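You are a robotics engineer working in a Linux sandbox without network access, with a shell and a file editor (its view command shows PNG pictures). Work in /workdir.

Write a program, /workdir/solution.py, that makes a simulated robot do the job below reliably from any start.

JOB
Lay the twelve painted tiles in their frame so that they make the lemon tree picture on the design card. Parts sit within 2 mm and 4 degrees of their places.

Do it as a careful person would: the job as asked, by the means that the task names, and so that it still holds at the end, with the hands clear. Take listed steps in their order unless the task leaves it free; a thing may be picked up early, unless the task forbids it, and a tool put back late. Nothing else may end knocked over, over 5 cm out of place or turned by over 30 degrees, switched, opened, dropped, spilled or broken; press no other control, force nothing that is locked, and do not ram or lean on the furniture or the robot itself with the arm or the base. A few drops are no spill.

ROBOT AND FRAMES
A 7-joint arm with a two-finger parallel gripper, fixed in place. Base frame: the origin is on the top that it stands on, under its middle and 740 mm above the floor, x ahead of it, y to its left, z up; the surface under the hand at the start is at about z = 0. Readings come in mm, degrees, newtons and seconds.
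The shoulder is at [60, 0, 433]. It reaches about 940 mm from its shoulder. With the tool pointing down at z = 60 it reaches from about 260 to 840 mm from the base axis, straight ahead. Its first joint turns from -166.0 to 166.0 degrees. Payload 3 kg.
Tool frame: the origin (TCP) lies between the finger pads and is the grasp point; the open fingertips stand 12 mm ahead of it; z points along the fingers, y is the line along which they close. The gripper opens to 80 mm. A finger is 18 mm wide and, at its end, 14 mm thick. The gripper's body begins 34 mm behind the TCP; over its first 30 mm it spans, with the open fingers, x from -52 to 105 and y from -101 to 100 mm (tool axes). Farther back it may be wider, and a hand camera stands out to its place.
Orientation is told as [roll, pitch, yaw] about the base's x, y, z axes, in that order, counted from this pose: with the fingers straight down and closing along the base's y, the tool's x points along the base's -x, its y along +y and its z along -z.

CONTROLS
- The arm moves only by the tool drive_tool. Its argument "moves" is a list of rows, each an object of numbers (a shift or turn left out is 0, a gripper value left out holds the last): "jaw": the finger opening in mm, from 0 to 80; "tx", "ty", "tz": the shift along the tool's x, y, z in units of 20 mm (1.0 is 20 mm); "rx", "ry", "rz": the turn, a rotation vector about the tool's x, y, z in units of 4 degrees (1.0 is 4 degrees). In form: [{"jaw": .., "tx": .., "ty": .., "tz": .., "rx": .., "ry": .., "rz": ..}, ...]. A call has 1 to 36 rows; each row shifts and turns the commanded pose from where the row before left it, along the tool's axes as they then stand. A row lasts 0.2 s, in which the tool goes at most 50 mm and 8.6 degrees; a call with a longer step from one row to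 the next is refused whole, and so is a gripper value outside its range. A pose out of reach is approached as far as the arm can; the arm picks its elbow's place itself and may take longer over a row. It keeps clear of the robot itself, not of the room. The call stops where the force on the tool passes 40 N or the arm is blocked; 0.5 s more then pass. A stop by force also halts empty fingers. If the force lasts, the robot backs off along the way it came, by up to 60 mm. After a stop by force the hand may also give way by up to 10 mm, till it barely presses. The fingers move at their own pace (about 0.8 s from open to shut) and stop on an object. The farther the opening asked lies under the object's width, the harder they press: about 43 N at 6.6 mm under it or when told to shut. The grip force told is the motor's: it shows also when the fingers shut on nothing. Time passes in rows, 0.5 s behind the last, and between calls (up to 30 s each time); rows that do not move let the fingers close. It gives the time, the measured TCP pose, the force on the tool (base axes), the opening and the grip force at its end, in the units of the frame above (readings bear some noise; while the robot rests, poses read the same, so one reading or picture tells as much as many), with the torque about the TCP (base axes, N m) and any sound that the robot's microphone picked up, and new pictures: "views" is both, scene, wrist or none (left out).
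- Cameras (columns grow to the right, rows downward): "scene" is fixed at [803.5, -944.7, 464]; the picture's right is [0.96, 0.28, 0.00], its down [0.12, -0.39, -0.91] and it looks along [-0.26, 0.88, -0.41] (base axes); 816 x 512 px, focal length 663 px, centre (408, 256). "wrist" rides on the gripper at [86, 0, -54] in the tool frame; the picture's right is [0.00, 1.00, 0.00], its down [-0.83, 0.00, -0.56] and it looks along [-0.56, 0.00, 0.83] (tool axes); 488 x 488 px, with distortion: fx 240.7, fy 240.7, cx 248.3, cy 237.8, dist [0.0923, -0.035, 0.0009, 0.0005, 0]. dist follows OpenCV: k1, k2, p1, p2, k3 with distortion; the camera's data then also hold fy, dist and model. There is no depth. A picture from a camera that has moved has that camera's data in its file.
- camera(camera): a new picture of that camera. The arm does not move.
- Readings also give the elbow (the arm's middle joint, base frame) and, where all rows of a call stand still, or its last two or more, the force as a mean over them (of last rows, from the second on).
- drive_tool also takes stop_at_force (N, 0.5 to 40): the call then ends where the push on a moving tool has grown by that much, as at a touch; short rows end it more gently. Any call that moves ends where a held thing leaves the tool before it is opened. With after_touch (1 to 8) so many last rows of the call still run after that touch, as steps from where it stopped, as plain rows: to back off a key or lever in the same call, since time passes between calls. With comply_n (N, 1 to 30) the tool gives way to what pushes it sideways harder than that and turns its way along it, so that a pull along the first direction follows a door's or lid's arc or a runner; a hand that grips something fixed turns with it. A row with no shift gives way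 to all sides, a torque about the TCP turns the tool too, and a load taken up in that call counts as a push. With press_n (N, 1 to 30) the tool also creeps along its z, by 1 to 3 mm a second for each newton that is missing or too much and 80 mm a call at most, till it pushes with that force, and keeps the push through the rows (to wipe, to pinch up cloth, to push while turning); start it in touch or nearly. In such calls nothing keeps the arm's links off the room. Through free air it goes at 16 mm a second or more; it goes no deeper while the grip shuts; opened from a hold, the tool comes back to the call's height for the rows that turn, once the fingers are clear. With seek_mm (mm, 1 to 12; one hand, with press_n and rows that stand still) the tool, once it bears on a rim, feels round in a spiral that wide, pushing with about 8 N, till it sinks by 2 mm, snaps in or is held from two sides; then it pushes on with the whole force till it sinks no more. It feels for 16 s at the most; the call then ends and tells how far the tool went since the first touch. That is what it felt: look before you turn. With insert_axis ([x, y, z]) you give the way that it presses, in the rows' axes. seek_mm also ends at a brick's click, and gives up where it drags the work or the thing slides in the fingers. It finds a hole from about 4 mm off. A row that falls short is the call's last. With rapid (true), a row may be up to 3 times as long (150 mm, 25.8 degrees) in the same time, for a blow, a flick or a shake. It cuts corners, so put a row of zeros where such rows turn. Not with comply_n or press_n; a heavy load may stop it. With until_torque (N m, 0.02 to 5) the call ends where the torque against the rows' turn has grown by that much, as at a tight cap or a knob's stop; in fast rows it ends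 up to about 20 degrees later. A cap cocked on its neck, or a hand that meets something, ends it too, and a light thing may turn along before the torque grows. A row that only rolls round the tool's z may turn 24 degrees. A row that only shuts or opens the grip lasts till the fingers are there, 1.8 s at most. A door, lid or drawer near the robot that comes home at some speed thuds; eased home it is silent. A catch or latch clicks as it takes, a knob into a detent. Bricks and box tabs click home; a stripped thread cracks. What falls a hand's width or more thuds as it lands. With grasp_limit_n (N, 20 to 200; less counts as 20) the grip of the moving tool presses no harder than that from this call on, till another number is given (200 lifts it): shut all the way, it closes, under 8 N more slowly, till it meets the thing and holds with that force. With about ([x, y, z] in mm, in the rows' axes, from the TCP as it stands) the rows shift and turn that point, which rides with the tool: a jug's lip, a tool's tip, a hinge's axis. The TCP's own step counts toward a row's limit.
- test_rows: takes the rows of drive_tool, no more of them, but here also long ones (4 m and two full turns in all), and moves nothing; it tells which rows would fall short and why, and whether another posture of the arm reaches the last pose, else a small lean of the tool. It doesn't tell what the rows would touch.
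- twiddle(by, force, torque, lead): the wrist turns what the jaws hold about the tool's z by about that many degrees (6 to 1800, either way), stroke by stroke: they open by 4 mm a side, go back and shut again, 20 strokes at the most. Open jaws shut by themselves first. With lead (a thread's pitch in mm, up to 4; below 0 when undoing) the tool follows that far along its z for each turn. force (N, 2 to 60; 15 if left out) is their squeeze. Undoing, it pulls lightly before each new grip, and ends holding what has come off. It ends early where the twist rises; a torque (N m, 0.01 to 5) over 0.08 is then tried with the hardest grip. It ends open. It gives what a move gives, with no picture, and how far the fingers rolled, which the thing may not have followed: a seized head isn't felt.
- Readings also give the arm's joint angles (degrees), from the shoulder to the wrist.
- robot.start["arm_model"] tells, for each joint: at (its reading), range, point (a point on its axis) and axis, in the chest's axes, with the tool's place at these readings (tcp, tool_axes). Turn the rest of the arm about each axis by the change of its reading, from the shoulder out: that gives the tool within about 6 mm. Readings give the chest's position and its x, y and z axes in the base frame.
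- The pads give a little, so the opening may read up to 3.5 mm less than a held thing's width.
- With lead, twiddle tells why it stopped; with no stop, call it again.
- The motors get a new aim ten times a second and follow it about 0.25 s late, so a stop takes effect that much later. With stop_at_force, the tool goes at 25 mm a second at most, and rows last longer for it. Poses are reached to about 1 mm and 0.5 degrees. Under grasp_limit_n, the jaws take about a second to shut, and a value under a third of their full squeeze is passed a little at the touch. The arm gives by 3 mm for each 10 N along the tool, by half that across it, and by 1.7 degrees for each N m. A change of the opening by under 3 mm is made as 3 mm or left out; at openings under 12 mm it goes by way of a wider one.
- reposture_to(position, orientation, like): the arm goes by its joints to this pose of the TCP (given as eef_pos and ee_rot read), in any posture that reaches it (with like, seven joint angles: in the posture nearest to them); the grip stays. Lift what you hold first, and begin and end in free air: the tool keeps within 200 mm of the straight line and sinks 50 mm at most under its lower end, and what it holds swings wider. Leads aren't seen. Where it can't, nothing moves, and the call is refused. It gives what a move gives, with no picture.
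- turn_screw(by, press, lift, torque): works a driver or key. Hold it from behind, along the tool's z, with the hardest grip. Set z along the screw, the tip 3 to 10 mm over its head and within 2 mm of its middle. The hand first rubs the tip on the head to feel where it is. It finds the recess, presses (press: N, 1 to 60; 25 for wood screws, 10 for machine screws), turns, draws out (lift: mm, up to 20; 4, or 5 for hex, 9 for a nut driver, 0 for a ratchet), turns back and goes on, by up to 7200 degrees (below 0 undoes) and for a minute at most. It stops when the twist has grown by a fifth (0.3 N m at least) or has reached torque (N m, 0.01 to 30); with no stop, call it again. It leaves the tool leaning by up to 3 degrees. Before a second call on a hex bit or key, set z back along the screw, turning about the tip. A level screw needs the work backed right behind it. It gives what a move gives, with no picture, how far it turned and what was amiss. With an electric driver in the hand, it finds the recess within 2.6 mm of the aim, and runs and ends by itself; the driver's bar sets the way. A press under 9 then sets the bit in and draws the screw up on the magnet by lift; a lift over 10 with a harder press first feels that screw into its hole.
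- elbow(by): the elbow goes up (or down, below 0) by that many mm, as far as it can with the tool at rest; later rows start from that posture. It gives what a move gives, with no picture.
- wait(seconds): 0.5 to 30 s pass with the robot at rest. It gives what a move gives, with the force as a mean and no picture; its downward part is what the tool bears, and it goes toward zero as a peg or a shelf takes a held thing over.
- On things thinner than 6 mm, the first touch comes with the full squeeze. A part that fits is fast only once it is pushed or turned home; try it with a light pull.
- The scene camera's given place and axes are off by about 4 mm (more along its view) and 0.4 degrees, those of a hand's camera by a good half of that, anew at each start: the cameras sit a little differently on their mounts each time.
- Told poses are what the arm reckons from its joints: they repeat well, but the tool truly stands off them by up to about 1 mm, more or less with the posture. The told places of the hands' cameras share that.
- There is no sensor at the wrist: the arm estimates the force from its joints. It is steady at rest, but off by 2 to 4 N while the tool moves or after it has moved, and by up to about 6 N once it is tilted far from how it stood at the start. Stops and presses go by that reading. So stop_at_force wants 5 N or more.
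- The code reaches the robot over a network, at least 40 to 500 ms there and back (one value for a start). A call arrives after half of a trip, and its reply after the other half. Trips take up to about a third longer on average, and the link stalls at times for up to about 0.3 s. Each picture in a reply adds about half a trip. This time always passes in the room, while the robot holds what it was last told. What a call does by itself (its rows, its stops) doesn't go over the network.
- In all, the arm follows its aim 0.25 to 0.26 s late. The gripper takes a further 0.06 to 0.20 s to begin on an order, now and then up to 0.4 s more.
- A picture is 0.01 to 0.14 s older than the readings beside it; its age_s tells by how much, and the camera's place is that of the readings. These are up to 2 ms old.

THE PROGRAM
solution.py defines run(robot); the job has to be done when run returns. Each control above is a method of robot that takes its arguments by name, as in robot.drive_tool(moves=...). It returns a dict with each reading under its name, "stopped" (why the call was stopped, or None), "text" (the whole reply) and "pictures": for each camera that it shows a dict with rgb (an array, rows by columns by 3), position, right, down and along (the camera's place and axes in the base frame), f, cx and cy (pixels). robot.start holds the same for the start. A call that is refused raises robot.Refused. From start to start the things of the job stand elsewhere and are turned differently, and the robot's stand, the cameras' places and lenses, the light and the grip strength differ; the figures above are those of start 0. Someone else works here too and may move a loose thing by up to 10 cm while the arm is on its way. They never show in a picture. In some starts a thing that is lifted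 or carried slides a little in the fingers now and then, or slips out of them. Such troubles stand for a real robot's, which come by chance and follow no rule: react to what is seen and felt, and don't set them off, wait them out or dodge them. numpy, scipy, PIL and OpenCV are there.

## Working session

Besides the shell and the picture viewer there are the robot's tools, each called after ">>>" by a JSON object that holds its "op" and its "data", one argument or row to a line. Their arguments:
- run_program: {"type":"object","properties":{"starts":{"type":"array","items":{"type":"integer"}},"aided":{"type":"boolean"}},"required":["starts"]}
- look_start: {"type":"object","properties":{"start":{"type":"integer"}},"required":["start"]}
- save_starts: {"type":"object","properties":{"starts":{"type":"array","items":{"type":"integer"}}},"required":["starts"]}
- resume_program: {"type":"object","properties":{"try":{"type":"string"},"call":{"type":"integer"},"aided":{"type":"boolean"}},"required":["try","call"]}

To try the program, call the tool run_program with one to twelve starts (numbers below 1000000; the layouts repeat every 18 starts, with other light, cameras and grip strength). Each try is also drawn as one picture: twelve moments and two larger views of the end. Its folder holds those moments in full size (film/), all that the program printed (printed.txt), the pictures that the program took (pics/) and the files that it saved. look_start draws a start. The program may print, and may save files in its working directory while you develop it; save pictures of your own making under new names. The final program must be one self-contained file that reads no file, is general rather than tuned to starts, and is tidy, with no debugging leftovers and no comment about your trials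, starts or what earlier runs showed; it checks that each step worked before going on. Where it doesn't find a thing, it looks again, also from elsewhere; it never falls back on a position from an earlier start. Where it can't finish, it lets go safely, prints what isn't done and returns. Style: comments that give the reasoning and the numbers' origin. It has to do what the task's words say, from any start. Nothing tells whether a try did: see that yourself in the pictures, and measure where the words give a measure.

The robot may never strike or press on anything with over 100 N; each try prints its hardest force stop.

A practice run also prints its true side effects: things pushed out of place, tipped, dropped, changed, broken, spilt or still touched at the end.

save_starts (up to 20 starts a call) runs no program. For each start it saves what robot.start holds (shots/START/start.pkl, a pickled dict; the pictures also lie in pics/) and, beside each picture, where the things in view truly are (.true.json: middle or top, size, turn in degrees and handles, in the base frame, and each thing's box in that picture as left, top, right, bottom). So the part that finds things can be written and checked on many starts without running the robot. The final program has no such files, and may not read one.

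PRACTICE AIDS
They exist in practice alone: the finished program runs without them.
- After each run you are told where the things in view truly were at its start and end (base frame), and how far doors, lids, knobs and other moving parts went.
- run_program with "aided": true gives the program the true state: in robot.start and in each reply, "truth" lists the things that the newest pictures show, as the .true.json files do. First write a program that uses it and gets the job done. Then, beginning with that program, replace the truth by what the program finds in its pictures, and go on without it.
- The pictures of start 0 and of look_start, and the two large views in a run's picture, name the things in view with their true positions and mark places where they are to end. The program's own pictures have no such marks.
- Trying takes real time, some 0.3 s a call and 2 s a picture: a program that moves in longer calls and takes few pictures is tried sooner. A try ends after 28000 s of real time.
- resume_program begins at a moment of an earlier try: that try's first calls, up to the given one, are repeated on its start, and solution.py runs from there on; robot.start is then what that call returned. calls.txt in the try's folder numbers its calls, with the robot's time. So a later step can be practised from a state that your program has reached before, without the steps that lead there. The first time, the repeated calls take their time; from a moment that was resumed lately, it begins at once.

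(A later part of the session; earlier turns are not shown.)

```bash
cd /workdir && cat src/e_job.py
```

```text
# ---------------------------------------------------------------------------------------------
# The job
# ---------------------------------------------------------------------------------------------

PATIENCE = 8        # how often one way of handling one tile is tried


class Trouble(Exception):
    """A step did not go as planned, so what is known of the table may be out of date."""


def named(cell):
    return "a tile that lies on its face" if cell == FACE_DOWN else f"tile {cell + 1}"


class Job:
    def __init__(self, robot):
        self.arm = Arm(robot)
        self.table = Table(self.arm.pose)
        self.scene = View(robot.start["pictures"]["scene"])
        self.card_in_scene = None
        self.calibrated = False
        self.held = None        # (cell, the tile's pose in the hand's axes)
        self.attempts = collections.Counter()
        self.knocks = 0         # how often the empty hand was stopped on its way

    # Moving and looking

    def go(self, goal, jaw=None, then=()):
        """Bring the hand to goal round the obstacles, if it can then go on through the poses then.

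        If it cannot, nothing moves and the answer is False.
        """
        goal = unwound(goal)
        points = hand_points(max(self.arm.jaw, jaw or 0.0), self.held and self.held[1])
        route = find_route(self.arm.aim, goal, points, self.table.solids(self.held and self.held[0]))
        if route is None or not self.arm.can_follow(route + [unwound(pose) for pose in then]):
            return False
        if not self.arm.move(route, 30.0 if self.held else 45.0, jaw):
            self.knocks += not self.held
            raise Trouble("a move was stopped")
        return True

    def seen_past(self, view, but=None):
        """The view without what the fingers, the stand's plate, the card, held and fallen tiles hide."""
        table = self.table
        hulls = [PLATE.corners] + [tile_hull(table.loose[cell]) for cell in table.astray() if cell != but]
        if view.hand is not None:
            hulls += finger_hulls(view.hand, view.jaw)
            hulls += [tile_hull(compose(view.hand, self.held[1]))] if self.held else []
        return view.without(hulls + ([] if table.card is None else [card_hull(table.card)]))

    def look_at(self, target, distance, direction=-UP, yaw=None):
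        """A picture of the target from the best place within reach, or None if there is none."""
        poses, flaws = viewpoints(target[:3], distance, direction)
        good = possible(poses, hand_points(80.0), self.table.solids(), 15.0)
        costs = flaws + [0.3 * effort(self.arm.aim, pose) if yaw is None else 4.0 * abs(pose[5] - yaw)
                         for pose in poses]
        cameras = poses[:, :3] + axes(poses) @ CAMERA
        sight_lines = np.linspace(cameras, target[:3], 12, axis=1)[:, :-2]
        good &= room(sight_lines, STAND if self.table.card is None else self.table.tall_solids()) > 5.0
        if any(self.go(pose, 80.0) for pose in poses[good][np.argsort(costs[good])][:12]):
            return self.arm.look()
        return None

    def straighten(self):
        """Set the arm straight if it has wound itself up.

        It shares each turn of the hand between joints 5 and 7, so joint 5 swings by up to
        70 degrees. With time, that joint creeps further, and joint 3 takes the elbow sideways.
        """
        arm, table, now = self.arm, self.table, bearing(self.arm.pose)
        creep = arm.joints[4] - 0.43 * (now - arm.pose[5] + 45.0)
        if abs(creep) < 45.0 and abs(arm.joints[2]) < 35.0:
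            return
        # Reposturing takes no heed of the room, so it is done away from the walls and over the card's
        # height. A forearm that has flipped over cannot get so high, and keeps far from the card instead.
        places = unwound([level(*(SHOULDER + reach * heading(now + turn))[:2], height, arm.pose[5] + turn)
                          for reach, height in ((450, CARD_HEIGHT + 110), (350, 240), (300, 240), (280, 200))
                          for turn in sorted(range(-90, 91, 15), key=abs)])
        places = places[(clearance(places, HAND, [table.walls()]) > 60.0)
                        & ((places[:, 2] > CARD_HEIGHT) | (card_solid(table.card).distance(places[:, :3]) > 250.0))]
        if any(map(self.go, places)):
            arm.unwind()
            if self.go(level(*places[0, :3], bearing(places[0]) + 45.0)):
                arm.unwind()

    # Finding the things

    def read_card(self):
        """Find the card and read the twelve faces off it from close by."""
        table = self.table
        table.card = self.card_in_scene = find_card(self.scene)
        if table.card is None:
            self.search_card()
        for distance, down in ((300.0, 1.4), (350.0, 1.4), (420.0, 0.8)):
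            view = self.look_at(table.card, distance, unit(heading(table.card[5] + 90.0) - down * UP))
            view = view and view.without(finger_hulls(view.hand, view.jaw))
            card = view and find_card(view)
            if card is not None:
                card, share = fit_card(view, card, (30, 30, 30, 3, 3, 10))
                faces, seen = read_design(view, card)
                table.card = card_pose(*card[:2], card[5])
                if share > 0.6 and seen > 0.98:
                    table.faces = faces
                    table.note_ground(card[None])
                    return
        self.scene = self.arm.look_over()
        raise Trouble("the card could not be read")

    def search_card(self):
        """Look round from above the card's height, with both cameras. The hand starts over the work."""
        arm, table = self.arm, self.table
        if arm.pose[2] < CARD_HEIGHT + 75.0:
            arm.move([raised(arm.aim, CARD_HEIGHT + 75.0 - arm.pose[2])], 10.0, stop_at_force=8.0)
        out = bearing(table.start)
        for nearer, turn in itertools.product((0.0, 100.0), range(-120, 181, 60)):
            if self.go(level(*(table.start[:3] - nearer * heading(out))[:2], CARD_HEIGHT + 110.0, out + turn), 80.0):
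                self.scene = arm.look_over()
                self.card_in_scene = find_card(self.scene)
                table.card = find_card(arm.look()) if self.card_in_scene is None else self.card_in_scene
                if table.card is not None:
                    return
        raise Trouble("no card was found")

    def watch_card(self):
        """The card is the one tall thing in the arm's way, so follow it if someone has moved it."""
        self.scene = self.arm.look_over()
        before = self.card_in_scene
        if before is not None and fit_card(self.scene, before, (1, 1, 1, 0, 0, 0.3))[1] > 0.4:
            return
        now = find_card(self.scene)
        if now is not None and (before is None or apart(now, before) > 20.0):
            if before is not None:
                self.table.card = self.table.card + (now - before) * (1, 1, 0, 0, 0, 1)
            self.card_in_scene = now

    def find_frame(self, view):
        """Measure the frame where it was, or else wherever the picture shows it."""
        table = self.table
        frame = None if table.frame is None else measure_frame(view, table.frame, table.laid_faces())
        if frame is None:
            guess, score = spot_frame(view, view.middle_on_table(), 900.0, table.laid)
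            if score > 0.2:
                frame = measure_frame(view, self.upright(guess), table.laid_faces())
        if frame is not None:
            table.frame = frame
            table.note_ground(frame_solid(frame).corners)
        return frame is not None

    def upright(self, frame):
        """The frame has no top or bottom. The picture is laid with its top on the card's side."""
        before = self.table.card if self.table.frame is None else self.table.frame
        return level(*frame[:3], before[5] + wrap(frame[5] - before[5], 180.0))

    def calibrate(self):
        """Find the error of the hand camera's told place, from the frame seen in three turns."""
        table = self.table
        views, frames = [], []
        yaws = bearing(table.frame) + np.array([-50.0, 45.0, 140.0])    # spread over joint 7's range
        for yaw in sorted(yaws, key=lambda yaw: abs(yaw - self.arm.pose[5])):
            view = self.look_at(table.frame, 210.0, yaw=yaw)
            view = view and self.seen_past(view)
            if view is None or not self.find_frame(view):
                raise Trouble("the frame was not where it had been")
            views.append(view)
            frames.append(table.frame)
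        edges = [lattice_edges(view, frame, CELLS, 1.2) for view, frame in zip(views, frames)]

        def misses(x):
            for view in views:
                view.place(compose(view.hand, x[6:]))
            return np.concatenate([edge.misses(x[:6]) for edge in edges])

        # The mount is said to be off by about 2 mm and 0.25 degrees. The edges are sharp to a
        # fraction of a pixel, but all edges of a view share the arm's error, hence their low weight.
        x = fit(lambda x: misses(x) / 3.0, np.r_[level(*table.frame[:2], RIB_Z, table.frame[5]), self.arm.mount],
                (10, 10, 0, 0, 0, 5, 3, 3, 3, 0.2, 0.2, 0.2), rounds=15, step=0.05)
        if np.percentile(np.abs(misses(x)), 80) > 1.5:
            raise Trouble("the views of the frame disagree")
        table.frame, self.arm.mount, self.calibrated = x[:6], x[6:], True

    def locate(self, view, cell, near):
        """Measure a tile at the pose near, or within a hand's width of it, and note it."""
        table = self.table
        view = self.seen_past(view, cell)

        def guesses():
            yield near
            for height in (TILE_THICK, SEATED_Z + 6.0):
                yield from spot_tiles(view, table.faces, [cell], near, 280.0, height)[cell]

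        if cell == FACE_DOWN:
            tile = find_back(view, near, 280.0)
        else:
            tile = measure_tile(view, table.faces[cell], guesses(), ANYHOW, FOUND)
            tile = measure_tile(view, table.faces[cell], [near], ANYHOW) if tile is None else tile
        if tile is not None:
            table.note_tile(cell, tile)
        return tile

    def inspect(self, cell, rough):
        """Look closely at a tile that may not be lying flat.

        From straight above it shows at any slant; squarely from one side, it is measured best.
        """
        table, arm = self.table, self.arm
        table.forget(cell)
        rough = level(*rough[:2], SEATED_Z, rough[5])
        view = self.look_at(rough, 190.0)
        tile = rough if view is None else self.locate(view, cell, rough)
        if tile is None or cell in table.loose and cell not in table.astray():
            return
        poses = unwound([level(*tile[:2], SEATED_Z + 55.0, tile[5] + turn) for turn in (0, 90, 180, 270)])
        poses = poses[possible(poses, hand_points(80.0), table.solids(), 5.0)]
        if any(shows_face(pose, tile) and self.go(pose, 80.0)
               for pose in sorted(poses, key=lambda pose: effort(arm.aim, pose))):
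            view = arm.look()
            self.find_frame(self.seen_past(view))
            self.locate(view, cell, tile)

    def search_tiles(self, view):
        """Look for the missing tiles in a picture from high up."""
        table = self.table
        clear, missing = self.seen_past(view), table.missing()
        spots = spot_tiles(clear, table.faces, missing, view.middle_on_table(), 900.0) if missing else {}
        for cell, guesses in spots.items():
            tile = measure_tile(clear, table.faces[cell], guesses, FLAT, FOUND)
            if tile is None:
                tile = measure_tile(clear, table.faces[cell], guesses[:2], ANYHOW, FOUND)
            if tile is not None:
                others = [tile_solid(other) for other in table.loose.values()]
                table.loose[cell] = tile
                if cell in table.astray() or room(to_base(tile, TILE_POINTS), others) < -4.0:
                    self.inspect(cell, tile)
                else:
                    table.note_ground(tile_hull(tile))
        if table.missing() and FACE_DOWN not in table.loose:
            back = find_back(clear, level(*view.middle_on_table(), 0.0), 900.0)
            if back is not None:
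                self.inspect(FACE_DOWN, back)

    def check_tiles(self, view):
        """See whether the known tiles that a picture from high up shows are still there."""
        table = self.table
        for cell, tile in [(cell, table.seat(cell)) for cell in table.laid] + list(table.loose.items()):
            clear = self.seen_past(view, cell)
            if cell != FACE_DOWN and in_sight(clear, tile) and view.coarseness(tile) < 2.4:
                now = measure_tile(clear, table.faces[cell], [tile], FLAT)
                if now is None or apart(now, tile) > 4.0:
                    if table.on_frame(tile):
                        self.inspect(cell, tile)
                    else:
                        table.forget(cell)

    def take_stock(self, target):
        """Look the table over from high up, first at target, till frame and tiles are found."""
        table = self.table
        places = grid(1800.0, 1800.0, 30.0) + SHOULDER * (1, 1, 0)
        reach = np.linalg.norm(places[..., :2] - SHOULDER[:2], axis=-1)
        unseen = (reach > 100.0) & (reach < 900.0)
        frame_seen, hints = False, None
        table.forget(FACE_DOWN)     # it is looked for afresh
        for _ in range(14):
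            self.straighten()
            view = self.look_at(level(*target[:2], 0.0, 0.0), 380.0)
            unseen &= np.linalg.norm(places - (*target[:2], 0.0), axis=-1) > 70.0
            if view is not None:
                frame_seen = self.find_frame(self.seen_past(view)) or frame_seen
                # A missing tile may be lying on a known one, so it is looked for first.
                self.search_tiles(view)
                missing = table.missing()
                self.check_tiles(view)
                if table.missing() != missing:
                    self.search_tiles(view)
                view = self.seen_past(view)
                # Only a place with a whole tile's room of picture round it counts as seen.
                clear = cv2.erode(view.sample(places)[1].astype(np.uint8), np.ones((3, 3), np.uint8)) > 0
                unseen &= ~(clear & (np.linalg.norm(places - view.origin, axis=-1) < 520.0))
            if frame_seen and len(table.missing()) <= (FACE_DOWN in table.loose):
                break
            # Next comes the unseen place that is nearest to the frame or that the scene camera hints at.
            hints = self.scene_hints() if hints is None else hints
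            middle = target if table.frame is None else table.frame
            promise = np.exp(-np.sum((places - middle[:3]) ** 2, -1) / 300.0 ** 2)
            for cell in table.missing() + ["frame"] * (not frame_seen):
                for rank, hint in enumerate(hints.get(cell, ())):
                    promise += 30.0 / 3 ** rank * np.exp(-np.sum((places - hint[:3]) ** 2, -1) / 40.0 ** 2)
            promise = blur(promise * unseen, 4.0) * unseen
            if promise.max() < 0.01:
                break
            target = places[np.unravel_index(promise.argmax(), promise.shape)]
        if not frame_seen:
            raise Trouble("the frame was not found")

    def scene_hints(self):
        """Where the scene camera seems to show the frame and the missing tiles."""
        self.scene = self.arm.look_over()
        view = self.seen_past(self.scene)
        frame = spot_frame(view, SHOULDER + (300.0, 0.0, 0.0), 1800.0, self.table.laid)[0]
        missing = self.table.missing()
        return {"frame": [frame], **(spot_tiles(view, self.table.faces, missing, frame, 1200.0) if missing else {})}

    # Handling the tiles

    def take(self, cell, grip):
        """From over a tile: look at it once more and grip it. False if the plan no longer fits."""
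        arm, table = self.arm, self.table
        before = table.loose[cell]
        if shows_face(arm.pose, before) and self.locate(arm.look(), cell, before) is None:
            raise Trouble(f"{named(cell)} is not where it was")
        if cell in table.laid:
            return False
        change, goal = relative(before, table.loose[cell]), unwound(compose(table.loose[cell], grip))
        if apart(goal, arm.pose) > 15.0 or abs(goal[5] - arm.pose[5]) > 15.0 or abs(change[2]) > 4.0 \
                or slope(change) > 4.0 or not table.can_come_down(cell, goal):
            return False
        if not arm.move([raised(goal, TILE_THICK + 7.0)], 15.0) or arm.feel(goal, 1.0) and arm.pose[2] > goal[2] + 1.0:
            raise Trouble(f"the fingers met something beside {named(cell)}")
        arm.set_jaw(0.0)
        if abs(arm.jaw - (TILE - 1.0)) > 2.5:   # the pads give by 1 mm
            arm.set_jaw(OPEN_JAW)               # so that nothing is lifted by a corner
            raise Trouble(f"the grip on {named(cell)} failed")
        self.held = cell, relative(raised(goal, arm.pose[2] - goal[2]), table.loose.pop(cell))
        if not arm.move([raised(goal, HOVER)], 15.0):
            raise Trouble(f"{named(cell)} did not come up")
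        return True

    def let_go(self):
        """Open the fingers just enough, so that they push nothing aside, and draw up."""
        self.arm.set_jaw(TILE + 6.0)
        self.held = None
        self.arm.move([raised(self.arm.aim, HOVER)], 12.0)

    def put_in(self, cell, grip):
        """Carry the held tile to its pocket, let it in, and see whether it lies there."""
        arm, table = self.arm, self.table
        for tries in range(5):
            hover = table.hover(cell, grip)
            if hover is None or not self.go(hover):
                raise Trouble(f"the pocket of {named(cell)} is out of reach")
            view = arm.look()
            tile = measure_tile(view, table.faces[cell], [compose(view.hand, self.held[1])], ANYHOW)
            if tile is None:
                raise Trouble(f"{named(cell)} is not in the fingers as it should be")
            held = relative(view.hand, tile)
            # Unless it has slipped, the height at which it was taken tells best where its underside is.
            if slope(held) < 2.0 and abs(held[2] - self.held[1][2]) < 2.0:
                held[2:5] = self.held[1][2], 0.0, 0.0
            self.held = cell, held
            if slope(held) > 5.0:
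                raise Trouble(f"{named(cell)} has tipped in the fingers")
            before = table.frame
            if not self.find_frame(self.seen_past(view)) \
                    and not (self.go(raised(hover, 90.0)) and self.find_frame(self.seen_past(arm.look()))):
                raise Trouble("the frame is not where it was")
            if apart(before, table.frame) > 10.0 or abs(before[5] - table.frame[5]) > 4.0:
                continue
            seat = table.seat(cell)
            goal = unwound(compose(level(*seat[:2], SEATED_Z, seat[5]), inverse(held)))
            if not arm.move([raised(goal, SAFE_Z - FLOOR_Z)], 15.0):
                raise Trouble("a move was stopped")
            arm.feel(raised(goal, -2.0), 9.0, 1.5)
            # Its underside has to be under the ribs' tops, which the arm tells to about 1 mm. If it
            # stops about there again, it is let go: the pocket's bevel leads it in, or a nudge will.
            if FLOOR_Z + arm.pose[2] - goal[2] < RIB_Z - 0.3 + tries:
                break
            arm.move([raised(arm.aim, 20.0)], 10.0)
        else:
            raise Trouble(f"{named(cell)} does not go into its pocket")
        self.let_go()
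        if self.locate(arm.look(), cell, seat) is None:
            raise Trouble(f"{named(cell)} is not in its pocket")

    def put_down(self, goal):
        """Let the held tile down till it touches, about at the pose goal. False if that is out of reach."""
        cell, held = self.held
        if not self.go(raised(goal, HOVER), then=[goal]):
            return False
        if not self.arm.move([raised(goal, SAFE_Z)], 15.0):
            raise Trouble("a move was stopped")
        self.arm.feel(raised(goal, -4.0), 12.0)
        self.table.loose[cell] = level(*to_base(goal, tile_hull(held)).mean(0)[:2], TILE_THICK, goal[5] + held[5])
        self.let_go()
        return True

    def slide(self, cell, touch, shift):
        """From over a tile: press on it with the shut fingers and draw it along."""
        arm, table = self.arm, self.table
        tile = table.loose[cell]
        play = 3.5 + 14.0 * np.tan(np.radians(slope(tile)))     # on a slope, the tips' edge touches first
        if not arm.feel(raised(touch, -6.0), 6.0 + play) or abs(arm.pose[2] - touch[2]) > play:
            raise Trouble(f"the fingers did not come down on {named(cell)}")
        arm.wipe(shift)
        table.loose[cell] = shifted(tile, (arm.pose - touch)[:3] * (1, 1, 0))

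    # Choosing what to do

    def lay_one(self):
        """Lay that tile which is quickest and safest to lay. False if none can be."""
        table = self.table
        plans = []
        for cell in set(table.loose) - {FACE_DOWN, *table.astray()}:
            for grip in table.ways_to_lay(cell, table.loose[cell]):
                pick, tried = unwound(compose(table.loose[cell], grip)), self.attempts[cell, grip[5]]
                cost = effort(self.arm.aim, pick) + effort(pick, table.hover(cell, grip))
                # A deeper grip is worth a detour, and so is one that has not failed before.
                if tried < PATIENCE:
                    plans.append((cost + 80.0 * grip[2] + 150.0 * tried, cell, grip, pick))
        for _, cell, grip, pick in sorted(plans, key=lambda plan: plan[0]):
            if self.go(raised(pick, HOVER), OPEN_JAW, then=[pick]):
                self.attempts[cell, grip[5]] += 1
                if self.take(cell, grip):
                    self.put_in(cell, grip)
                return True
        return False

    def nudge_one(self):
        """Draw a tile down off the rib, the rim or the tile that it leans on. False if there is none."""
        table = self.table
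        for cell in [cell for cell in table.astray() if self.attempts[cell, "nudge"] < 3]:
            ways = ((touch, shift) for shift in table.nudges(cell)
                    for touch in table.touches(cell, table.loose[cell], shift))
            for touch, shift in itertools.islice(ways, 40):
                if self.go(raised(touch, HOVER), 0.0, then=[touch, shifted(touch, shift)]):
                    self.attempts[cell, "nudge"] += 1
                    self.slide(cell, touch, shift)
                    self.inspect(cell, table.loose[cell])
                    return True
        return False

    def slide_one(self, stages, aside=0.0):
        """Draw a tile that cannot be taken where it lies to a better place. False if none can be."""
        table = self.table
        for cell in sorted(table.loose, key=lambda cell: apart(table.loose[cell], table.frame)):
            if cell in table.astray() or self.attempts[cell, "slide"] >= PATIENCE:
                continue
            for touch, shift in itertools.islice(table.slides(cell, table.loose[cell], stages, aside), 40):
                if self.go(raised(touch, HOVER), 0.0, then=[touch, shifted(touch, shift)]):
                    self.attempts[cell, "slide"] += 1
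                    self.slide(cell, touch, shift)
                    return True
        return False

    def shift_one(self, cells):
        """Set a tile down elsewhere, if it cannot be laid from where it is. False if none can be."""
        table = self.table
        for cell in [cell for cell in cells if self.attempts[cell, "shift"] < PATIENCE]:
            for hold, spot in itertools.islice(table.stopovers(cell), 12):
                pick = compose(table.loose[cell], hold)
                if self.go(raised(pick, HOVER), OPEN_JAW, then=[pick]):
                    self.attempts[cell, "shift"] += 1
                    if self.take(cell, hold) and not self.put_down(setting_down(spot, self.held[1])):
                        raise Trouble(f"{named(cell)} could not be set down")
                    return True
        return False

    def turn_one(self):
        """Turn over the tile that lies on its face. False if there is none or it cannot be."""
        table = self.table
        if FACE_DOWN not in set(table.loose) - set(table.astray()) or self.attempts[FACE_DOWN, "turn"] >= PATIENCE:
            return False
        tile = table.loose[FACE_DOWN]
        poses = table.turnover(tile)
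        if poses is None or not self.go(raised(poses[0], HOVER), OPEN_JAW, then=[poses[0]]):
            return False
        self.attempts[FACE_DOWN, "turn"] += 1
        if self.take(FACE_DOWN, relative(tile, poses[0])):
            with contextlib.suppress(Trouble):  # if it slips out on the way down, it lands on its edge too
                self.put_down(poses[1])
            self.recover()
            self.straighten()
            if self.go(raised(poses[2], HOVER), 0.0):
                self.arm.move([*poses[2:], raised(poses[3], HOVER)], 8.0)
            self.take_stock(tile)
        return True

    def step(self):
        """Do the next thing that brings the picture on. False if there is nothing more to do."""
        self.straighten()
        # A fallen tile comes first, for it is in the way of the others.
        return (self.nudge_one() or self.shift_one(self.table.astray()) or self.lay_one()
                or self.turn_one() or self.slide_one(1) or self.shift_one(list(self.table.loose))
                or self.slide_one(2) or self.slide_one(1, 25.0) or self.slide_one(1, -25.0))

    def recover(self):
        """Leave the hand empty and clear of the table, whatever has happened."""
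        arm, table = self.arm, self.table
        if self.held:
            arm.set_jaw(0.0)
        if arm.pose[2] < TIP + HOVER:
            arm.move([raised(arm.aim, TIP + HOVER + 5.0 - arm.pose[2])], 12.0)
        if not self.held:
            return
        cell, held = self.held
        tile = compose(arm.pose, held)
        if arm.jaw < TILE - 8.0:    # it has slipped out
            self.held = None
            self.inspect(cell, tile)
        elif not any(table.can_come_down(cell, goal, 3.0) and self.put_down(goal)
                     for goal in (setting_down(spot, held) for spot in table.free_spots(cell, tile))):
            arm.feel(raised(arm.aim, TIP - arm.pose[2]))    # there is no better place than under the hand
            self.let_go()

    def prepare(self):
        table = self.table
        if table.faces is None:
            self.read_card()
        if table.frame is None:
            guess = spot_frame(self.seen_past(self.scene), SHOULDER + (300.0, 0.0, 0.0), 1800.0)[0]
            self.take_stock(guess)
        if not self.calibrated:
            self.calibrate()

    def work(self):
        """Lay tiles until a last look from above shows them all, or nothing more can be done."""
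        table = self.table
        doubt = None    # where things may have changed since they were last seen
        for _ in range(40):
            try:
                self.recover()
                if doubt is not None and table.frame is not None:
                    self.watch_card()
                    self.take_stock(doubt)
                self.prepare()
                while self.step():
                    self.watch_card()
                self.take_stock(table.frame)
                if len(table.laid) == len(CELLS) or not self.step():
                    return
                doubt = table.frame
            except (Trouble, self.arm.robot.Refused) as trouble:
                print(f"Looking again: {trouble}.")
                doubt = self.arm.pose
                if self.knocks >= 3:    # something unseen is in the way
                    break
        with contextlib.suppress(Trouble, self.arm.robot.Refused):
            self.recover()


def run(robot):
    job = Job(robot)
    job.work()
    left = [cell + 1 for cell in CELLS if cell not in job.table.laid]
    print(f"Not done: tiles {left} (counted row by row) are not in their places." if left
          else "Done: all twelve tiles lie in the frame as on the card.")
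```

```bash
cd /workdir && cat src/c_arm.py
```

```text
# ---------------------------------------------------------------------------------------------
# Reach and room
# ---------------------------------------------------------------------------------------------

# From the arm's model: shoulder to elbow, elbow to wrist, and the wrist's place relative to the
# TCP. The forearm's joint axis lies 12 degrees off the line from the elbow to the wrist.
UPPER_ARM, FOREARM, FOREARM_KINK = 326.6, 392.8, 12.1
WRIST_BACK, WRIST_ASIDE = 207.0, 88.0


def unit(vectors):
    return vectors / np.linalg.norm(vectors, axis=-1, keepdims=True)


def arm_shape(poses):
    """Wrist, elbow and slack of the arm in its plain elbow-up posture, for many hand poses.

    The slack is how far (mm or degrees) the tightest limit is away, below 0 out of reach.
    """
    frames = axes(poses)
    back = frames[:, :, 2]
    span = poses[:, :3] - SHOULDER
    outward = unit(span - (span * back).sum(1, keepdims=True) * back)
    wrist = poses[:, :3] + WRIST_BACK * back - WRIST_ASIDE * outward
    stretch = np.linalg.norm(wrist - SHOULDER, axis=1)
    line = unit(wrist - SHOULDER)
    above = unit(UP - line[:, 2:] * line)
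    part = np.clip((stretch ** 2 + UPPER_ARM ** 2 - FOREARM ** 2) / (2 * stretch), -UPPER_ARM, UPPER_ARM)
    elbow = SHOULDER + part[:, None] * line + np.sqrt(UPPER_ARM ** 2 - part ** 2)[:, None] * above
    forearm = wrist - elbow
    joint6 = np.degrees(np.arctan2((forearm * outward).sum(1), -(forearm * back).sum(1))) - FOREARM_KINK
    joint7 = np.degrees(np.arctan2((outward * frames[:, :, 1]).sum(1), (outward * frames[:, :, 0]).sum(1)))
    nominal = bearing(poses) - poses[:, 5]      # yaw counts whole turns, as joint 7 does
    joint7 = nominal + wrap(joint7 - nominal)
    # The joints' ranges, less a reserve: the arm bends its elbow sideways as it sees fit.
    slack = np.min([708.0 - stretch, stretch - 222.0, joint6 + 26.0, joint7 + 198.0, 108.0 - joint7,
                    155.0 - np.abs(bearing(poses))], 0)
    return wrist, elbow, slack


def unwound(poses):
    """The same poses, with that number of whole turns in their yaw which joint 7 can follow."""
    poses = np.array(poses, float)
    middle = bearing(poses) + 45.0
    poses[..., 5] = middle + wrap(poses[..., 5] - middle)
    return poses


def shell(low, high, spacing):
    """Points all over the surface of a box."""
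    lines = [np.linspace(a, b, int(np.ceil((b - a) / spacing)) + 1) for a, b in zip(low, high)]
    points = np.array(list(itertools.product(*lines)))
    return points[np.any(np.isclose(points, low) | np.isclose(points, high), 1)]


# The hand behind the fingers, from the robot's description and from side views of it.
HAND = np.concatenate([
    shell((-24, -101, 34), (24, 101, 62), 24),          # body, which widens towards the wrist
    shell((-32, -104, 62), (32, 104, 100), 32),
    shell((-38, -110, 100), (38, 110, 142), 42),        # grip buttons and cable
    shell((30, -18, 40), (52, 18, 82), 22),             # box on the side away from the camera
    shell((-116, -15, 62), (-78, 15, 90), 30),          # camera
    shell((-105, -15, 47), (-84, 15, 62), 30),
    shell((-78, -6, 74), (-32, 6, 100), 26),            # its bracket
])
TILE_POINTS = shell((-TILE / 2, -TILE / 2, -TILE_THICK), (TILE / 2, TILE / 2, 0.0), 13.5)


def hand_points(jaw, held=None):
    """Points all over the hand, and over the tile that it holds at the pose held."""
    half = jaw / 2
    finger = np.r_[shell((-9, half, -TIP), (9, half + 14, 10), 11), shell((-11, half, 22), (11, half + 27, 34), 27)]
    return np.concatenate([HAND, finger, finger * (1, -1, 1)] + ([] if held is None else [to_base(held, TILE_POINTS)]))


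class Solid:
    """A convex obstacle: the points with normals . p <= limits in the axes of its pose."""

    def __init__(self, pose, low, high, cuts=()):
        normals = np.r_[np.eye(3), -np.eye(3), np.reshape([normal for normal, _ in cuts], (-1, 3))]
        self.normals = normals @ axes(pose).T
        self.limits = np.r_[high, np.negative(low), [limit for _, limit in cuts]] + self.normals @ pose[:3]
        self.corners = to_base(pose, corners(low, high))
        self.low, self.high = self.corners.min(0), self.corners.max(0)

    def distance(self, points):
        """Never more than the true distance of the points, and below 0 inside."""
        return (points @ self.normals.T - self.limits).max(-1)


def card_solid(card):
    # Seen from the side, card and prop make a wedge. The picture's middle lies 72 mm behind its
    # front edge. 8 mm all round allow for the error of the card's pose.
    facing = (0.0, -np.sin(np.radians(CARD_LEAN)), np.cos(np.radians(CARD_LEAN)))
    return Solid(level(*card[:3], card[5]), (-CARD_WIDTH / 2 - 8, -80.0, -card[2] - 50),
                 (CARD_WIDTH / 2 + 8, CARD_DEPTH - 60.0, CARD_HEIGHT + 8 - card[2]), [(facing, 8.0)])


def tile_solid(tile):
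    half = TILE / 2 + 2.0
    return Solid(tile, (-half, -half, -50.0), (half, half, 0.7))


def frame_solid(frame):
    x, y = np.divide(FRAME, 2) + 2.0
    return Solid(level(*frame[:2], 0.0, frame[5]), (-x, -y, -50.0), (x, y, RIM_Z))


# The robot's own stand, triangulated from the scene camera, with 4 mm added: a plate that juts
# out over the table, the drum under it, and the arm's foot on it.
ORIGIN = np.zeros(6)
PLATE = Solid(ORIGIN, (-204.0, -133.0, 66.0), (144.0, 224.0, 106.0))
STAND = [PLATE,
         Solid(ORIGIN, (-125, -125, -50), (125, 125, 70), [(heading(a), 125.0) for a in range(45, 360, 90)]),
         Solid(level(*SHOULDER, 0.0), (-150, -80, -340), (72, 80, 60),
               [(heading(a), 76.0) for a in (-60, -30, 30, 60)])]


class Walls(Solid):
    """Stands for the room's walls: all that is over 170 mm outside the hull of some points.

    A wall may stand 75 mm behind the table's end (triangulated), and things lie 140 mm or more
    in from that end. That leaves 45 mm in reserve.
    """

    def __init__(self, points):
        normals = heading(np.arange(0.0, 360.0, 15.0))
        limits = (np.array(points) @ normals[:, :2].T).max(0) + 170.0
        super().__init__(ORIGIN, (-3000,) * 3, (3000,) * 3, list(zip(normals, limits)))

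    def distance(self, points):
        return -super().distance(points)


def room(points, solids):
    """The least distance of a set of points, or of each of many sets, from the solids."""
    least = np.full(points.shape[:-2], 100.0)
    low, high = points.min(-2), points.max(-2)
    for solid in solids:
        near = np.all((low < solid.high + 40.0) & (high > solid.low - 40.0), -1)
        least[near] = np.minimum(least[near], solid.distance(points[near]).min(-1))
    return least


def clearance(poses, points, solids):
    """For each hand pose, the least distance of the hand's points and the arm from the solids."""
    frames = axes(poses)
    hand = poses[:, None, :3] + points @ frames.transpose(0, 2, 1)
    least = np.minimum(room(hand, solids), hand[..., 2].min(1))     # the table is at z = 0
    # Balls along the last links and the forearm, whose shell bulges to one side near the wrist.
    wrist, elbow, _ = arm_shape(poses)
    balls = np.stack([poses[:, :3] + back * frames[:, :, 2] for back in (145.0, 190.0, 235.0)]
                     + [wrist + share * (elbow - wrist) for share in np.linspace(0.0, 1.0, 6)], 1)
    for solid in solids:
        # The arm keeps its links clear of the stand by itself; elsewhere allow for its elbow swing.
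        radii = [48] + [52] * 8 if solid in STAND else [48, 55, 55, 85, 105, 105, 90, 90, 65]
        least = np.minimum(least, (solid.distance(balls) - radii).min(1))
    return least


def possible(poses, points, solids, reserve=0.5):
    """Which of the hand poses are within reach and clear of the solids, both with a reserve."""
    poses = unwound(poses)
    good = arm_shape(poses)[2] >= reserve
    if good.any():
        good[good] = clearance(poses[good], points, solids) >= reserve
    return good


def between(start, goal, stride, swing):
    """Poses from just after start to goal, at most stride mm and swing degrees apart."""
    # The lean is blended in the base's axes, so that it does not swing round with the yaw.
    a, b = (np.r_[pose[:3], (Rotation.from_matrix(axes(pose)) * spin(-pose[5] * UP)).as_rotvec(degrees=True), pose[5]]
            for pose in (start, goal))
    turn = np.linalg.norm(b[3:] - a[3:])
    count = max(1, int(np.ceil(max(np.linalg.norm(b[:3] - a[:3]) / stride, turn / swing))))
    blend = a + np.linspace(0.0, 1.0, count + 1)[1:, None] * (b - a)
    return leaning(blend[:, :3], blend[:, 3:6], blend[:, 6])


def effort(start, goal):
    """A move's length, with a degree of turn counted as the 2 mm that it moves the hand's ends."""
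    return float(np.hypot(np.linalg.norm(goal[:3] - start[:3]), 2.0 * np.linalg.norm(goal[3:] - start[3:])))


def find_route(start, goal, points, solids):
    """Waypoints from start to goal that keep within reach and off the solids, or None.

    A route is straight, or else it first draws away and last comes in without turning.
    """
    ends = np.array([start, goal])
    end_room, end_slack = clearance(ends, points, solids), arm_shape(ends)[2]
    if end_room[1] < -3.0:
        return None
    checked = {}

    def passable(a, b, wanted):
        key = (a.tobytes(), b.tobytes())
        if key not in checked:
            poses = between(a, b, 15.0, 6.0)
            # Near an end that is tight in itself, ask only that the way gets no tighter.
            away = np.array([[effort(pose, end) for end in ends] for pose in poses])
            slack = arm_shape(poses)[2] - np.minimum(0.0, (end_slack - 3.0 + 0.05 * away).min(1))
            checked[key] = slack.min() >= 0 and (clearance(poses, points, solids),
                                                 (end_room - 1.0 + 0.1 * away).min(1))
        return checked[key] and np.all(checked[key][0] >= np.minimum(wanted, checked[key][1]))

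    def stops(pose):
        aside = [np.zeros(3)] + [far * heading(a) for far in (70.0, 170.0) for a in range(0, 360, 45)]
        heights = {max(pose[2], z) for z in (0.0, min(max(start[2], goal[2]), 150.0), CARD_HEIGHT + 75.0)}
        return [shifted(pose, step + UP * (z - pose[2])) for z in sorted(heights) for step in aside]

    def cost(route):
        # Height counts double: what slips from the fingers should not fall far.
        return sum(effort(a, b) + abs(a[2] - b[2]) for a, b in zip([start] + route, route))

    routes = sorted(([a, b, goal] for a in stops(start) for b in stops(goal)), key=lambda r: round(cost(r)))
    for wanted in (14.0, 3.0):
        for a, b, _ in [[start, goal, goal]] + routes:
            if passable(start, a, wanted) and passable(b, goal, wanted) and passable(a, b, wanted):
                return [b for a, b in zip([start, a, b], [a, b, goal]) if effort(a, b) > 0] or [goal]
    return None


# ---------------------------------------------------------------------------------------------
# The robot
# ---------------------------------------------------------------------------------------------

class Arm:
    """Moves by absolute poses, on a robot that takes only steps from its commanded pose."""

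    def __init__(self, robot):
        self.robot = robot
        self.pose = np.zeros(6)
        self.take(robot.start)
        self.pose[5] += 360.0 * np.round((bearing(self.pose) - self.joints[6] - self.pose[5]) / 360.0)
        self.aim = self.pose.copy()
        self.mount = relative(self.pose, told_place(robot.start["pictures"]["wrist"]))

    def take(self, reply):
        roll, pitch, yaw = reply["ee_rot"]
        self.pose = np.array([*reply["eef_pos"], roll, pitch, self.pose[5] + wrap(yaw - self.pose[5])])
        self.joints = reply["joint angles"]
        self.jaw = reply["gripper_width"]

    def rows(self, poses):
        rows = []
        for a, b in zip([self.aim, *poses], poses):
            tool = axes(a) @ TOOL_AXES
            shift = tool.T @ (b[:3] - a[:3]) / 20.0
            turn = Rotation.from_matrix(tool.T @ axes(b) @ TOOL_AXES).as_rotvec(degrees=True) / 4.0
            rows.append(dict(zip(("tx", "ty", "tz", "rx", "ry", "rz"), map(float, (*shift, *turn)))))
        return rows

    def drive(self, poses, jaw=None, **options):
        """Go through the poses, one row each. Tells whether the hand got to the last one."""
        for first in range(0, len(poses), 36):
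            part = poses[first:first + 36]
            rows = self.rows(part)
            if jaw is not None:
                rows[0]["jaw"] = float(jaw)
            reply = self.robot.drive_tool(moves=rows, **options)
            self.pose = part[-1]    # so that the yaw is read with the right number of whole turns
            self.take(reply)
            error = self.pose - part[-1]
            if reply["stopped"] or np.abs(error).max() > 4.0:
                self.aim = self.pose.copy()
                return False
            # The hand lands about 0.3 mm from the commanded pose, at random, so a reading tells
            # only part of where that is. After a long move, the reading is the better guess.
            self.aim = part[-1] + error * (0.35 if effort(self.aim, part[-1]) < 60.0 else 0.7)
        return True

    def move(self, waypoints, stride=40.0, jaw=None, **options):
        """Go along straight pieces, each with a gentle start and end."""
        poses = []
        for a, b in zip([self.aim, *waypoints], waypoints):
            piece = between(a, b, stride, 7.5 * min(1.0, stride / 30.0 + 0.2))
            if len(piece) > 2:
                first, last = piece[0] - a, piece[-1] - piece[-2]
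                piece = np.r_[[a + 0.35 * first], piece[:-1], [b - 0.35 * last], [b]]
            poses.extend(piece)
        return self.drive(poses, jaw, **options)

    def feel(self, goal, expected=0.0, stride=2.0):
        """Go slowly down to goal and stop at a touch. Tells whether there was one.

        The force reading drifts by nearly as much as a touch takes. So a stop more than
        expected mm over the goal counts only if the hand stops there again.
        """
        for _ in range(2):
            if self.drive(between(self.aim, goal, stride, 2.0), stop_at_force=6.0):
                return False
            if self.pose[2] < goal[2] + expected:
                break
        return True

    def wipe(self, shift):
        """Press straight down on what the hand touches, draw it along by shift and rise again."""
        # The force reading is off by up to 6 N, and the first rows stand still while it builds up.
        poses = [self.aim] * 4 + list(between(self.aim, shifted(self.aim, shift), 8.0, 1.0))
        self.drive(poses, press_n=9.0, insert_axis=list(map(float, -UP @ axes(self.aim) @ TOOL_AXES)))
        self.move([raised(self.aim, HOVER + 5.0)], 15.0)
        self.aim = self.pose.copy()     # pressing has taken the commanded pose some mm further down

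    def unwind(self):
        """Take the plain posture, elbow up and forearm unturned, with the hand where it is."""
        turn = bearing(self.pose)
        like = [turn, self.joints[1], 0.0, self.joints[3], 0.0, 45.0, turn - self.pose[5]]
        try:
            self.take(self.robot.reposture_to(position=self.pose[:3].tolist(), like=list(map(float, like)),
                                              orientation=wrap(self.pose[3:]).tolist()))
        except self.robot.Refused:  # nothing has moved, and the arm can go on as it is
            return
        self.aim = self.pose.copy()

    def set_jaw(self, opening):
        self.take(self.robot.drive_tool(moves=[{"jaw": float(opening)}]))

    def can_follow(self, waypoints):
        """Whether the robot itself finds the way within its reach and clear of its own body."""
        poses = np.concatenate([between(a, b, 400.0, 25.0) for a, b in zip([self.aim, *waypoints], waypoints)])
        return len(poses) > 36 or "fall short" not in self.robot.test_rows(moves=self.rows(poses))["text"]

    def look(self):
        # The picture comes with readings of the hand at rest. The camera is placed by those: its
        # own told place stands about 1 mm off them, by an amount that changes with the posture.
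        reply = self.robot.drive_tool(moves=[{"tz": 0.0}], views="wrist")
        self.take(reply)
        return View(reply["pictures"]["wrist"], self.pose, self.mount, self.jaw)

    def look_over(self):
        return View(self.robot.camera(camera="scene")["pictures"]["scene"])
```

```bash
cd /workdir && cat src/d_plan.py
```

```text
# ---------------------------------------------------------------------------------------------
# Planning
# ---------------------------------------------------------------------------------------------

OPEN_JAW = 64.0     # 5 mm of room to each side of a tile
HOVER = 45.0        # a held tile's height over the table: 20 mm over the tiles in the frame
SAFE_Z = 29.0       # nothing flat is as high as this; under it the hand feels its way

# The hand's poses for turning a tile over, in the axes that the tile has at first. The hand can lean
# by 45 degrees before its body or its camera nears the table. So it grips one end leaning, spins
# half round and stands the tile on the other end. Then it tips it over with the shut fingers.
TURNOVER = np.array([[25.0, 0.0, 3.8, 0.0, 45.0, 0.0], [0.0, 0.0, 39.3, 0.0, -45.0, 180.0],
                     [-42.0, 0.0, 38.0, 0.0, 0.0, 180.0], [5.0, 0.0, 38.0, 0.0, 0.0, 180.0]])


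def outward_lean(points, angle):
    """The lean that points the fingers away from the arm's foot by angle, at these points.

    Leaning sideways is a last resort. Near the straight wrist, it flips the forearm over.
    """
    return np.asarray(angle, float)[..., None] * heading(bearing(points) - 90.0)


def viewpoints(target, distance, direction):
    """Hand poses that show the target from about that distance and direction, with their flaws."""
    # The middle of what the fingers leave of the picture is 12 degrees off the camera's axis.
    sight = spin((0.0, 12.0 - CAMERA_LEAN, 0.0)).apply(-UP)
    lean, yaw, farther = np.transpose(list(itertools.product(range(-40, 41, 10), range(0, 360, 15), (1.0, 1.25))))
    places = np.tile(target, (len(yaw), 1))
    for _ in range(3):      # the lean's direction depends on the place, and the place on the lean
        frames = axes(leaning(places, outward_lean(places, lean), yaw))
        places = target - frames @ CAMERA - distance * farther[:, None] * (frames @ sight)
    off = np.degrees(np.arccos(np.clip(frames @ sight @ direction, -1.0, 1.0)))
    return unwound(pose_of(places, frames)), 0.3 * off ** 2 + 600.0 * (farther - 1.0) + 15.0 * np.abs(lean)


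def shows_face(hand, tile):
    """Whether the hand's camera sees a tile's face within 60 degrees of square on."""
    return unit(to_base(hand, CAMERA) - tile[:3]) @ axes(tile)[:, 2] > 0.5


def setting_down(spot, held):
    """The upright hand's pose at which a tile, held at any slant, touches the table at spot."""
    hand = level(0.0, 0.0, 0.0, spot[5] - held[5])
    hull = tile_hull(compose(hand, held))
    return unwound(shifted(hand, (*(spot[:2] - hull[:, :2].mean(0)), -hull[:, 2].min())))


class Table:
    """What is known of the things on the table, and what the hand can do among them."""

    def __init__(self, start):
        self.start = start  # the hand's first pose
        self.card = None
        self.faces = None
        self.frame = None
        self.loose = {}     # the pose of each tile that has been seen and is not in its place
        self.laid = set()
        self.ground = []    # the hull of the places at which something stood, so that there is table

    def seat(self, cell):
        return seat_pose(self.frame, cell)

    def laid_faces(self):
        return {cell: self.faces[cell] for cell in self.laid}

    def note_ground(self, points):
        self.ground = list(cv2.convexHull(np.array(self.ground + list(points[:, :2]), np.float32))[:, 0])

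    def note_tile(self, cell, tile):
        """Note a tile as flat on the table, as laid, or as lying anyhow.

        With an edge on another tile, it is 6 mm higher than on the table and leans by 13 degrees.
        With an edge on a rib, it leans by 6 degrees; with two, it is 6 mm higher than in its pocket.
        """
        if tile[2] < TILE_THICK + 3.2 and slope(tile) < 8.0:
            tile = level(*tile[:2], TILE_THICK, tile[5])
            self.note_ground(tile_hull(tile))
        off = None if self.frame is None else relative(self.seat(cell), tile)
        self.forget(cell)
        if off is not None and off[2] > -6.0 and max(*np.abs(off[:2]), off[2], slope(off), abs(wrap(off[5]))) < 3.2:
            self.laid.add(cell)
        else:
            self.loose[cell] = tile

    def forget(self, cell):
        self.laid.discard(cell)
        self.loose.pop(cell, None)

    def missing(self):
        return [cell for cell in CELLS if cell not in self.laid and cell not in self.loose]

    def astray(self):
        """The tiles that have fallen onto something, so that they lie higher or aslant."""
        return [cell for cell, tile in self.loose.items() if tile[2] != TILE_THICK or self.on_frame(tile)]

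    def tall_solids(self):
        if self.card is None:   # it may be anywhere
            return STAND + [Solid(ORIGIN, (-2000, -2000, -50), (2000, 2000, CARD_HEIGHT + 8))]
        return STAND + [card_solid(self.card)]

    def walls(self):
        foot = SHOULDER + 30.0 * heading(np.arange(0.0, 360.0, 45.0))   # leaves the elbow room to lean back
        card = [] if self.card is None else card_hull(self.card)[:, :2]
        return Walls([self.start[:2], *foot[:, :2], *card, *self.ground])

    def solids(self, but=None, frame=True):
        flat = [tile_solid(tile) for cell, tile in self.loose.items() if cell != but]
        if frame and self.frame is not None:
            flat += [frame_solid(self.frame)] + [tile_solid(self.seat(cell)) for cell in self.laid]
        return self.tall_solids() + [self.walls()] + flat

    def on_frame(self, tile):
        flat = level(*tile[:2], TILE_THICK, tile[5])
        return self.frame is not None and room(to_base(flat, TILE_POINTS), [frame_solid(self.frame)]) < -1.0

    def grips(self, cell):
        """Poses of the hand, in the tile's axes, with which the tile can be let into its pocket.

        The joints are too narrow for a finger. So the tips end 9 mm over the tile's underside,
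        which is 2 mm down in the pocket when they meet a neighbour. Without one, they end 4 mm over
        it, which does the same when they meet the rim.
        """
        for quarter in range(4):
            beside = any(abs(np.linalg.norm(gap) - PITCH) < 1.0 and abs(gap @ heading(90 * quarter)) < 1.0
                         for gap in (cell_middle(other) - cell_middle(cell) for other in self.laid))
            yield level(0.0, 0.0, TIP + (9.0 if beside else 4.0) - TILE_THICK, 90.0 * quarter)

    def holds(self, cell):
        """Poses of the upright hand, in the tile's axes, that merely get hold of it, the firmest first.

        The pads also hold a tile that lies aslant, once they reach under the top of its lower side.
        """
        tile = self.loose[cell]
        ways = itertools.product((7.0, 5.0, 3.0), (0.0, 10.0, -10.0, 18.0, -18.0), (0.0, 90.0, 180.0, 270.0))
        for depth, along, turn in sorted(ways, key=lambda way: 0.12 * abs(way[1]) - way[0]):
            across = compose(tile, level(*along * heading(turn), turn))
            top = across[2] - abs(axes(across)[2, 1]) * TILE / 2
            middle = to_base(across, -UP * TILE_THICK / 2)
            yield relative(tile, level(*middle[:2], top - depth + TIP, across[5]))

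    def can_come_down(self, cell, hand, reserve=0.5):
        """Whether the open hand can come straight down to a pose round this tile."""
        poses = [raised(hand, up) for up in (0.0, HOVER / 2, HOVER)]
        return possible(poses, hand_points(OPEN_JAW), self.solids(cell), reserve).all()

    def hover(self, cell, grip):
        """The hand's pose for measuring just before it lays a tile, or None if it cannot lay it.

        The hand stands off to the side, so that its camera sees the pocket past the tile.
        """
        place = compose(self.seat(cell), raised(grip, 4.0))
        points, solids = hand_points(OPEN_JAW, inverse(grip)), self.solids(cell, frame=False)
        for aside in (50.0, 25.0):
            hover = compose(place, level(aside, 0.0, HOVER - FLOOR_Z - 4.0, 0.0))
            if possible([place, raised(place, 20.0), hover], points, solids).all():
                return unwound(hover)
        return None

    def ways_to_lay(self, cell, tile, reserve=0.5):
        return [grip for grip in self.grips(cell)
                if self.can_come_down(cell, compose(tile, grip), reserve) and self.hover(cell, grip) is not None]

    def turnover(self, tile):
        """The hand's poses for turning a tile over, or None. It can lean that far only outwards."""
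        off = wrap(tile[5] - bearing(tile), 90.0)
        poses = unwound([compose(level(*tile[:3], bearing(tile) + off), pose) for pose in TURNOVER])
        return poses if abs(off) < 25.0 and all(self.can_come_down(FACE_DOWN, pose) for pose in poses) else None

    def suits(self, cell, spot):
        """Whether a tile could be dealt with at this spot, even if it ended some mm off."""
        return self.turnover(spot) is not None if cell == FACE_DOWN else bool(self.ways_to_lay(cell, spot, 6.0))

    def free_spots(self, cell, near):
        """Poses round near, the nearest first, at which a tile would lie free on the table."""
        ground, solids = np.array(self.ground), self.solids(cell)
        for far, angle in [(0, 0), *itertools.product((25, 50, 80, 115, 155, 200, 250, 310), range(0, 360, 15))]:
            spot = shifted(level(*near[:2], TILE_THICK, near[5]), far * heading(angle))
            if cv2.pointPolygonTest(ground, tuple(spot[:2]), False) > 0 \
                    and room(to_base(spot, TILE_POINTS), solids) > 8.0:
                yield spot

    def touches(self, cell, tile, shift, aside=0.0):
        """Poses in which the shut fingers bear on a tile's face and can draw it along by shift.

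        They bear 13 mm ahead of its middle, so that it trails and does not turn. Leaning the
        hand gains reach, both outwards and towards the stand. Leaning it aside too, by that
        angle, lets it reach round the card.
        """
        contact = to_base(tile, 13.0 * unit(shift) @ axes(tile) * (1, 1, 0))
        points, solids = hand_points(0.0), self.solids(cell)
        yaws = bearing(contact) + (np.arange(-90, 181, 15) if aside else np.array([0, 90, -90, 180, 45, -45, 135]))
        for lean in (0, 15, -15, 25, -25, 35, -35, -45):
            lean = outward_lean(contact + shift / 2, lean) + aside * heading(bearing(contact))
            poses = leaning(np.zeros((len(yaws), 3)), lean, yaws)
            # It is the lowest edge or corner of the fingertips that bears on the tile.
            poses[:, :3] = contact - np.einsum("nij,nj->ni", axes(poses),
                                               np.sign(axes(poses)[:, 2].round(2)) * (-9.0, -14.0, -TIP))
            for stop in (0 * UP, shift, shift / 3, shift * 2 / 3, HOVER * UP, shift + HOVER * UP):
                if len(poses):
                    poses = poses[possible(shifted(poses, stop), points, solids)]
            # Joint 7 must not have to pass its end on the way.
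            yield from (pose for pose in unwound(poses) if arm_shape(shifted(pose, shift)[None])[2][0] > 0)

    def slides(self, cell, tile, stages=1, aside=0.0):
        """Ways to draw a tile over the table to where it can be taken: (hand pose, shift).

        With two stages, these are the first halves of ways round a corner.
        """
        solids = self.solids(cell)
        wanted = min(3.0, room(to_base(tile, TILE_POINTS), solids) - 0.3)
        spots = [spot for spot in self.free_spots(cell, tile) if apart(tile, spot) > 1.0]
        for spot in spots if stages == 1 else spots[::-3]:
            way = np.array([to_base(pose, TILE_POINTS) for pose in between(tile, spot, 8.0, 90.0)])
            if room(way, solids).min() < wanted:
                continue
            if self.suits(cell, spot) if stages == 1 else next(self.slides(cell, spot), None):
                shift = (spot[:3] - tile[:3]) * (1, 1, 0)
                yield from ((touch, shift) for touch in self.touches(cell, tile, shift, aside))

    def nudges(self, cell):
        """Shifts that bring a leaning tile down, into its pocket or onto the table."""
        tile = self.loose[cell]
        lean = axes(tile)[:, 2] * (1, 1, 0)     # points downhill
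        off = relative(self.seat(cell), tile)
        if cell != FACE_DOWN and np.hypot(*off[:2]) < 20.0 and abs(wrap(off[5])) < 10.0:
            # It leans into the pocket, so its face has moved that way already.
            yield (self.seat(cell) - tile)[:3] * (1, 1, 0) + TILE_THICK * lean + 1.5 * unit(lean + 1e-6)
        elif slope(tile) > 8.0 and tile_hull(tile)[:, 2].min() < FLOOR_Z / 2:
            for spot in self.free_spots(cell, tile):
                shift = (spot - tile)[:3] * (1, 1, 0)
                if 30.0 < apart(spot, tile) < 120.0 and unit(shift) @ unit(lean) > 0.3:
                    yield shift

    def stopovers(self, cell):
        """Ways to set a tile down at a spot that suits it: (hold, spot)."""
        tile = self.loose[cell]
        holds = [hold for hold in self.holds(cell) if self.can_come_down(cell, compose(tile, hold))]
        holds = sorted(holds, key=lambda hold: not shows_face(raised(compose(tile, hold), HOVER), tile))[:6]
        spots = [level(*spot[:3], tile[5] + turn) for spot in self.free_spots(cell, tile)
                 for turn in (0, 45, -45, 90, -90, 135, -135, 180) if holds]
        # A fallen tile has to get out of the way even if no spot suits it yet.
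        for spot in itertools.chain((spot for spot in spots if self.suits(cell, spot)),
                                    spots if cell in self.astray() else ()):
            yield from ((hold, spot) for hold in holds
                        if self.can_come_down(cell, setting_down(spot, inverse(hold)), 3.0))
```

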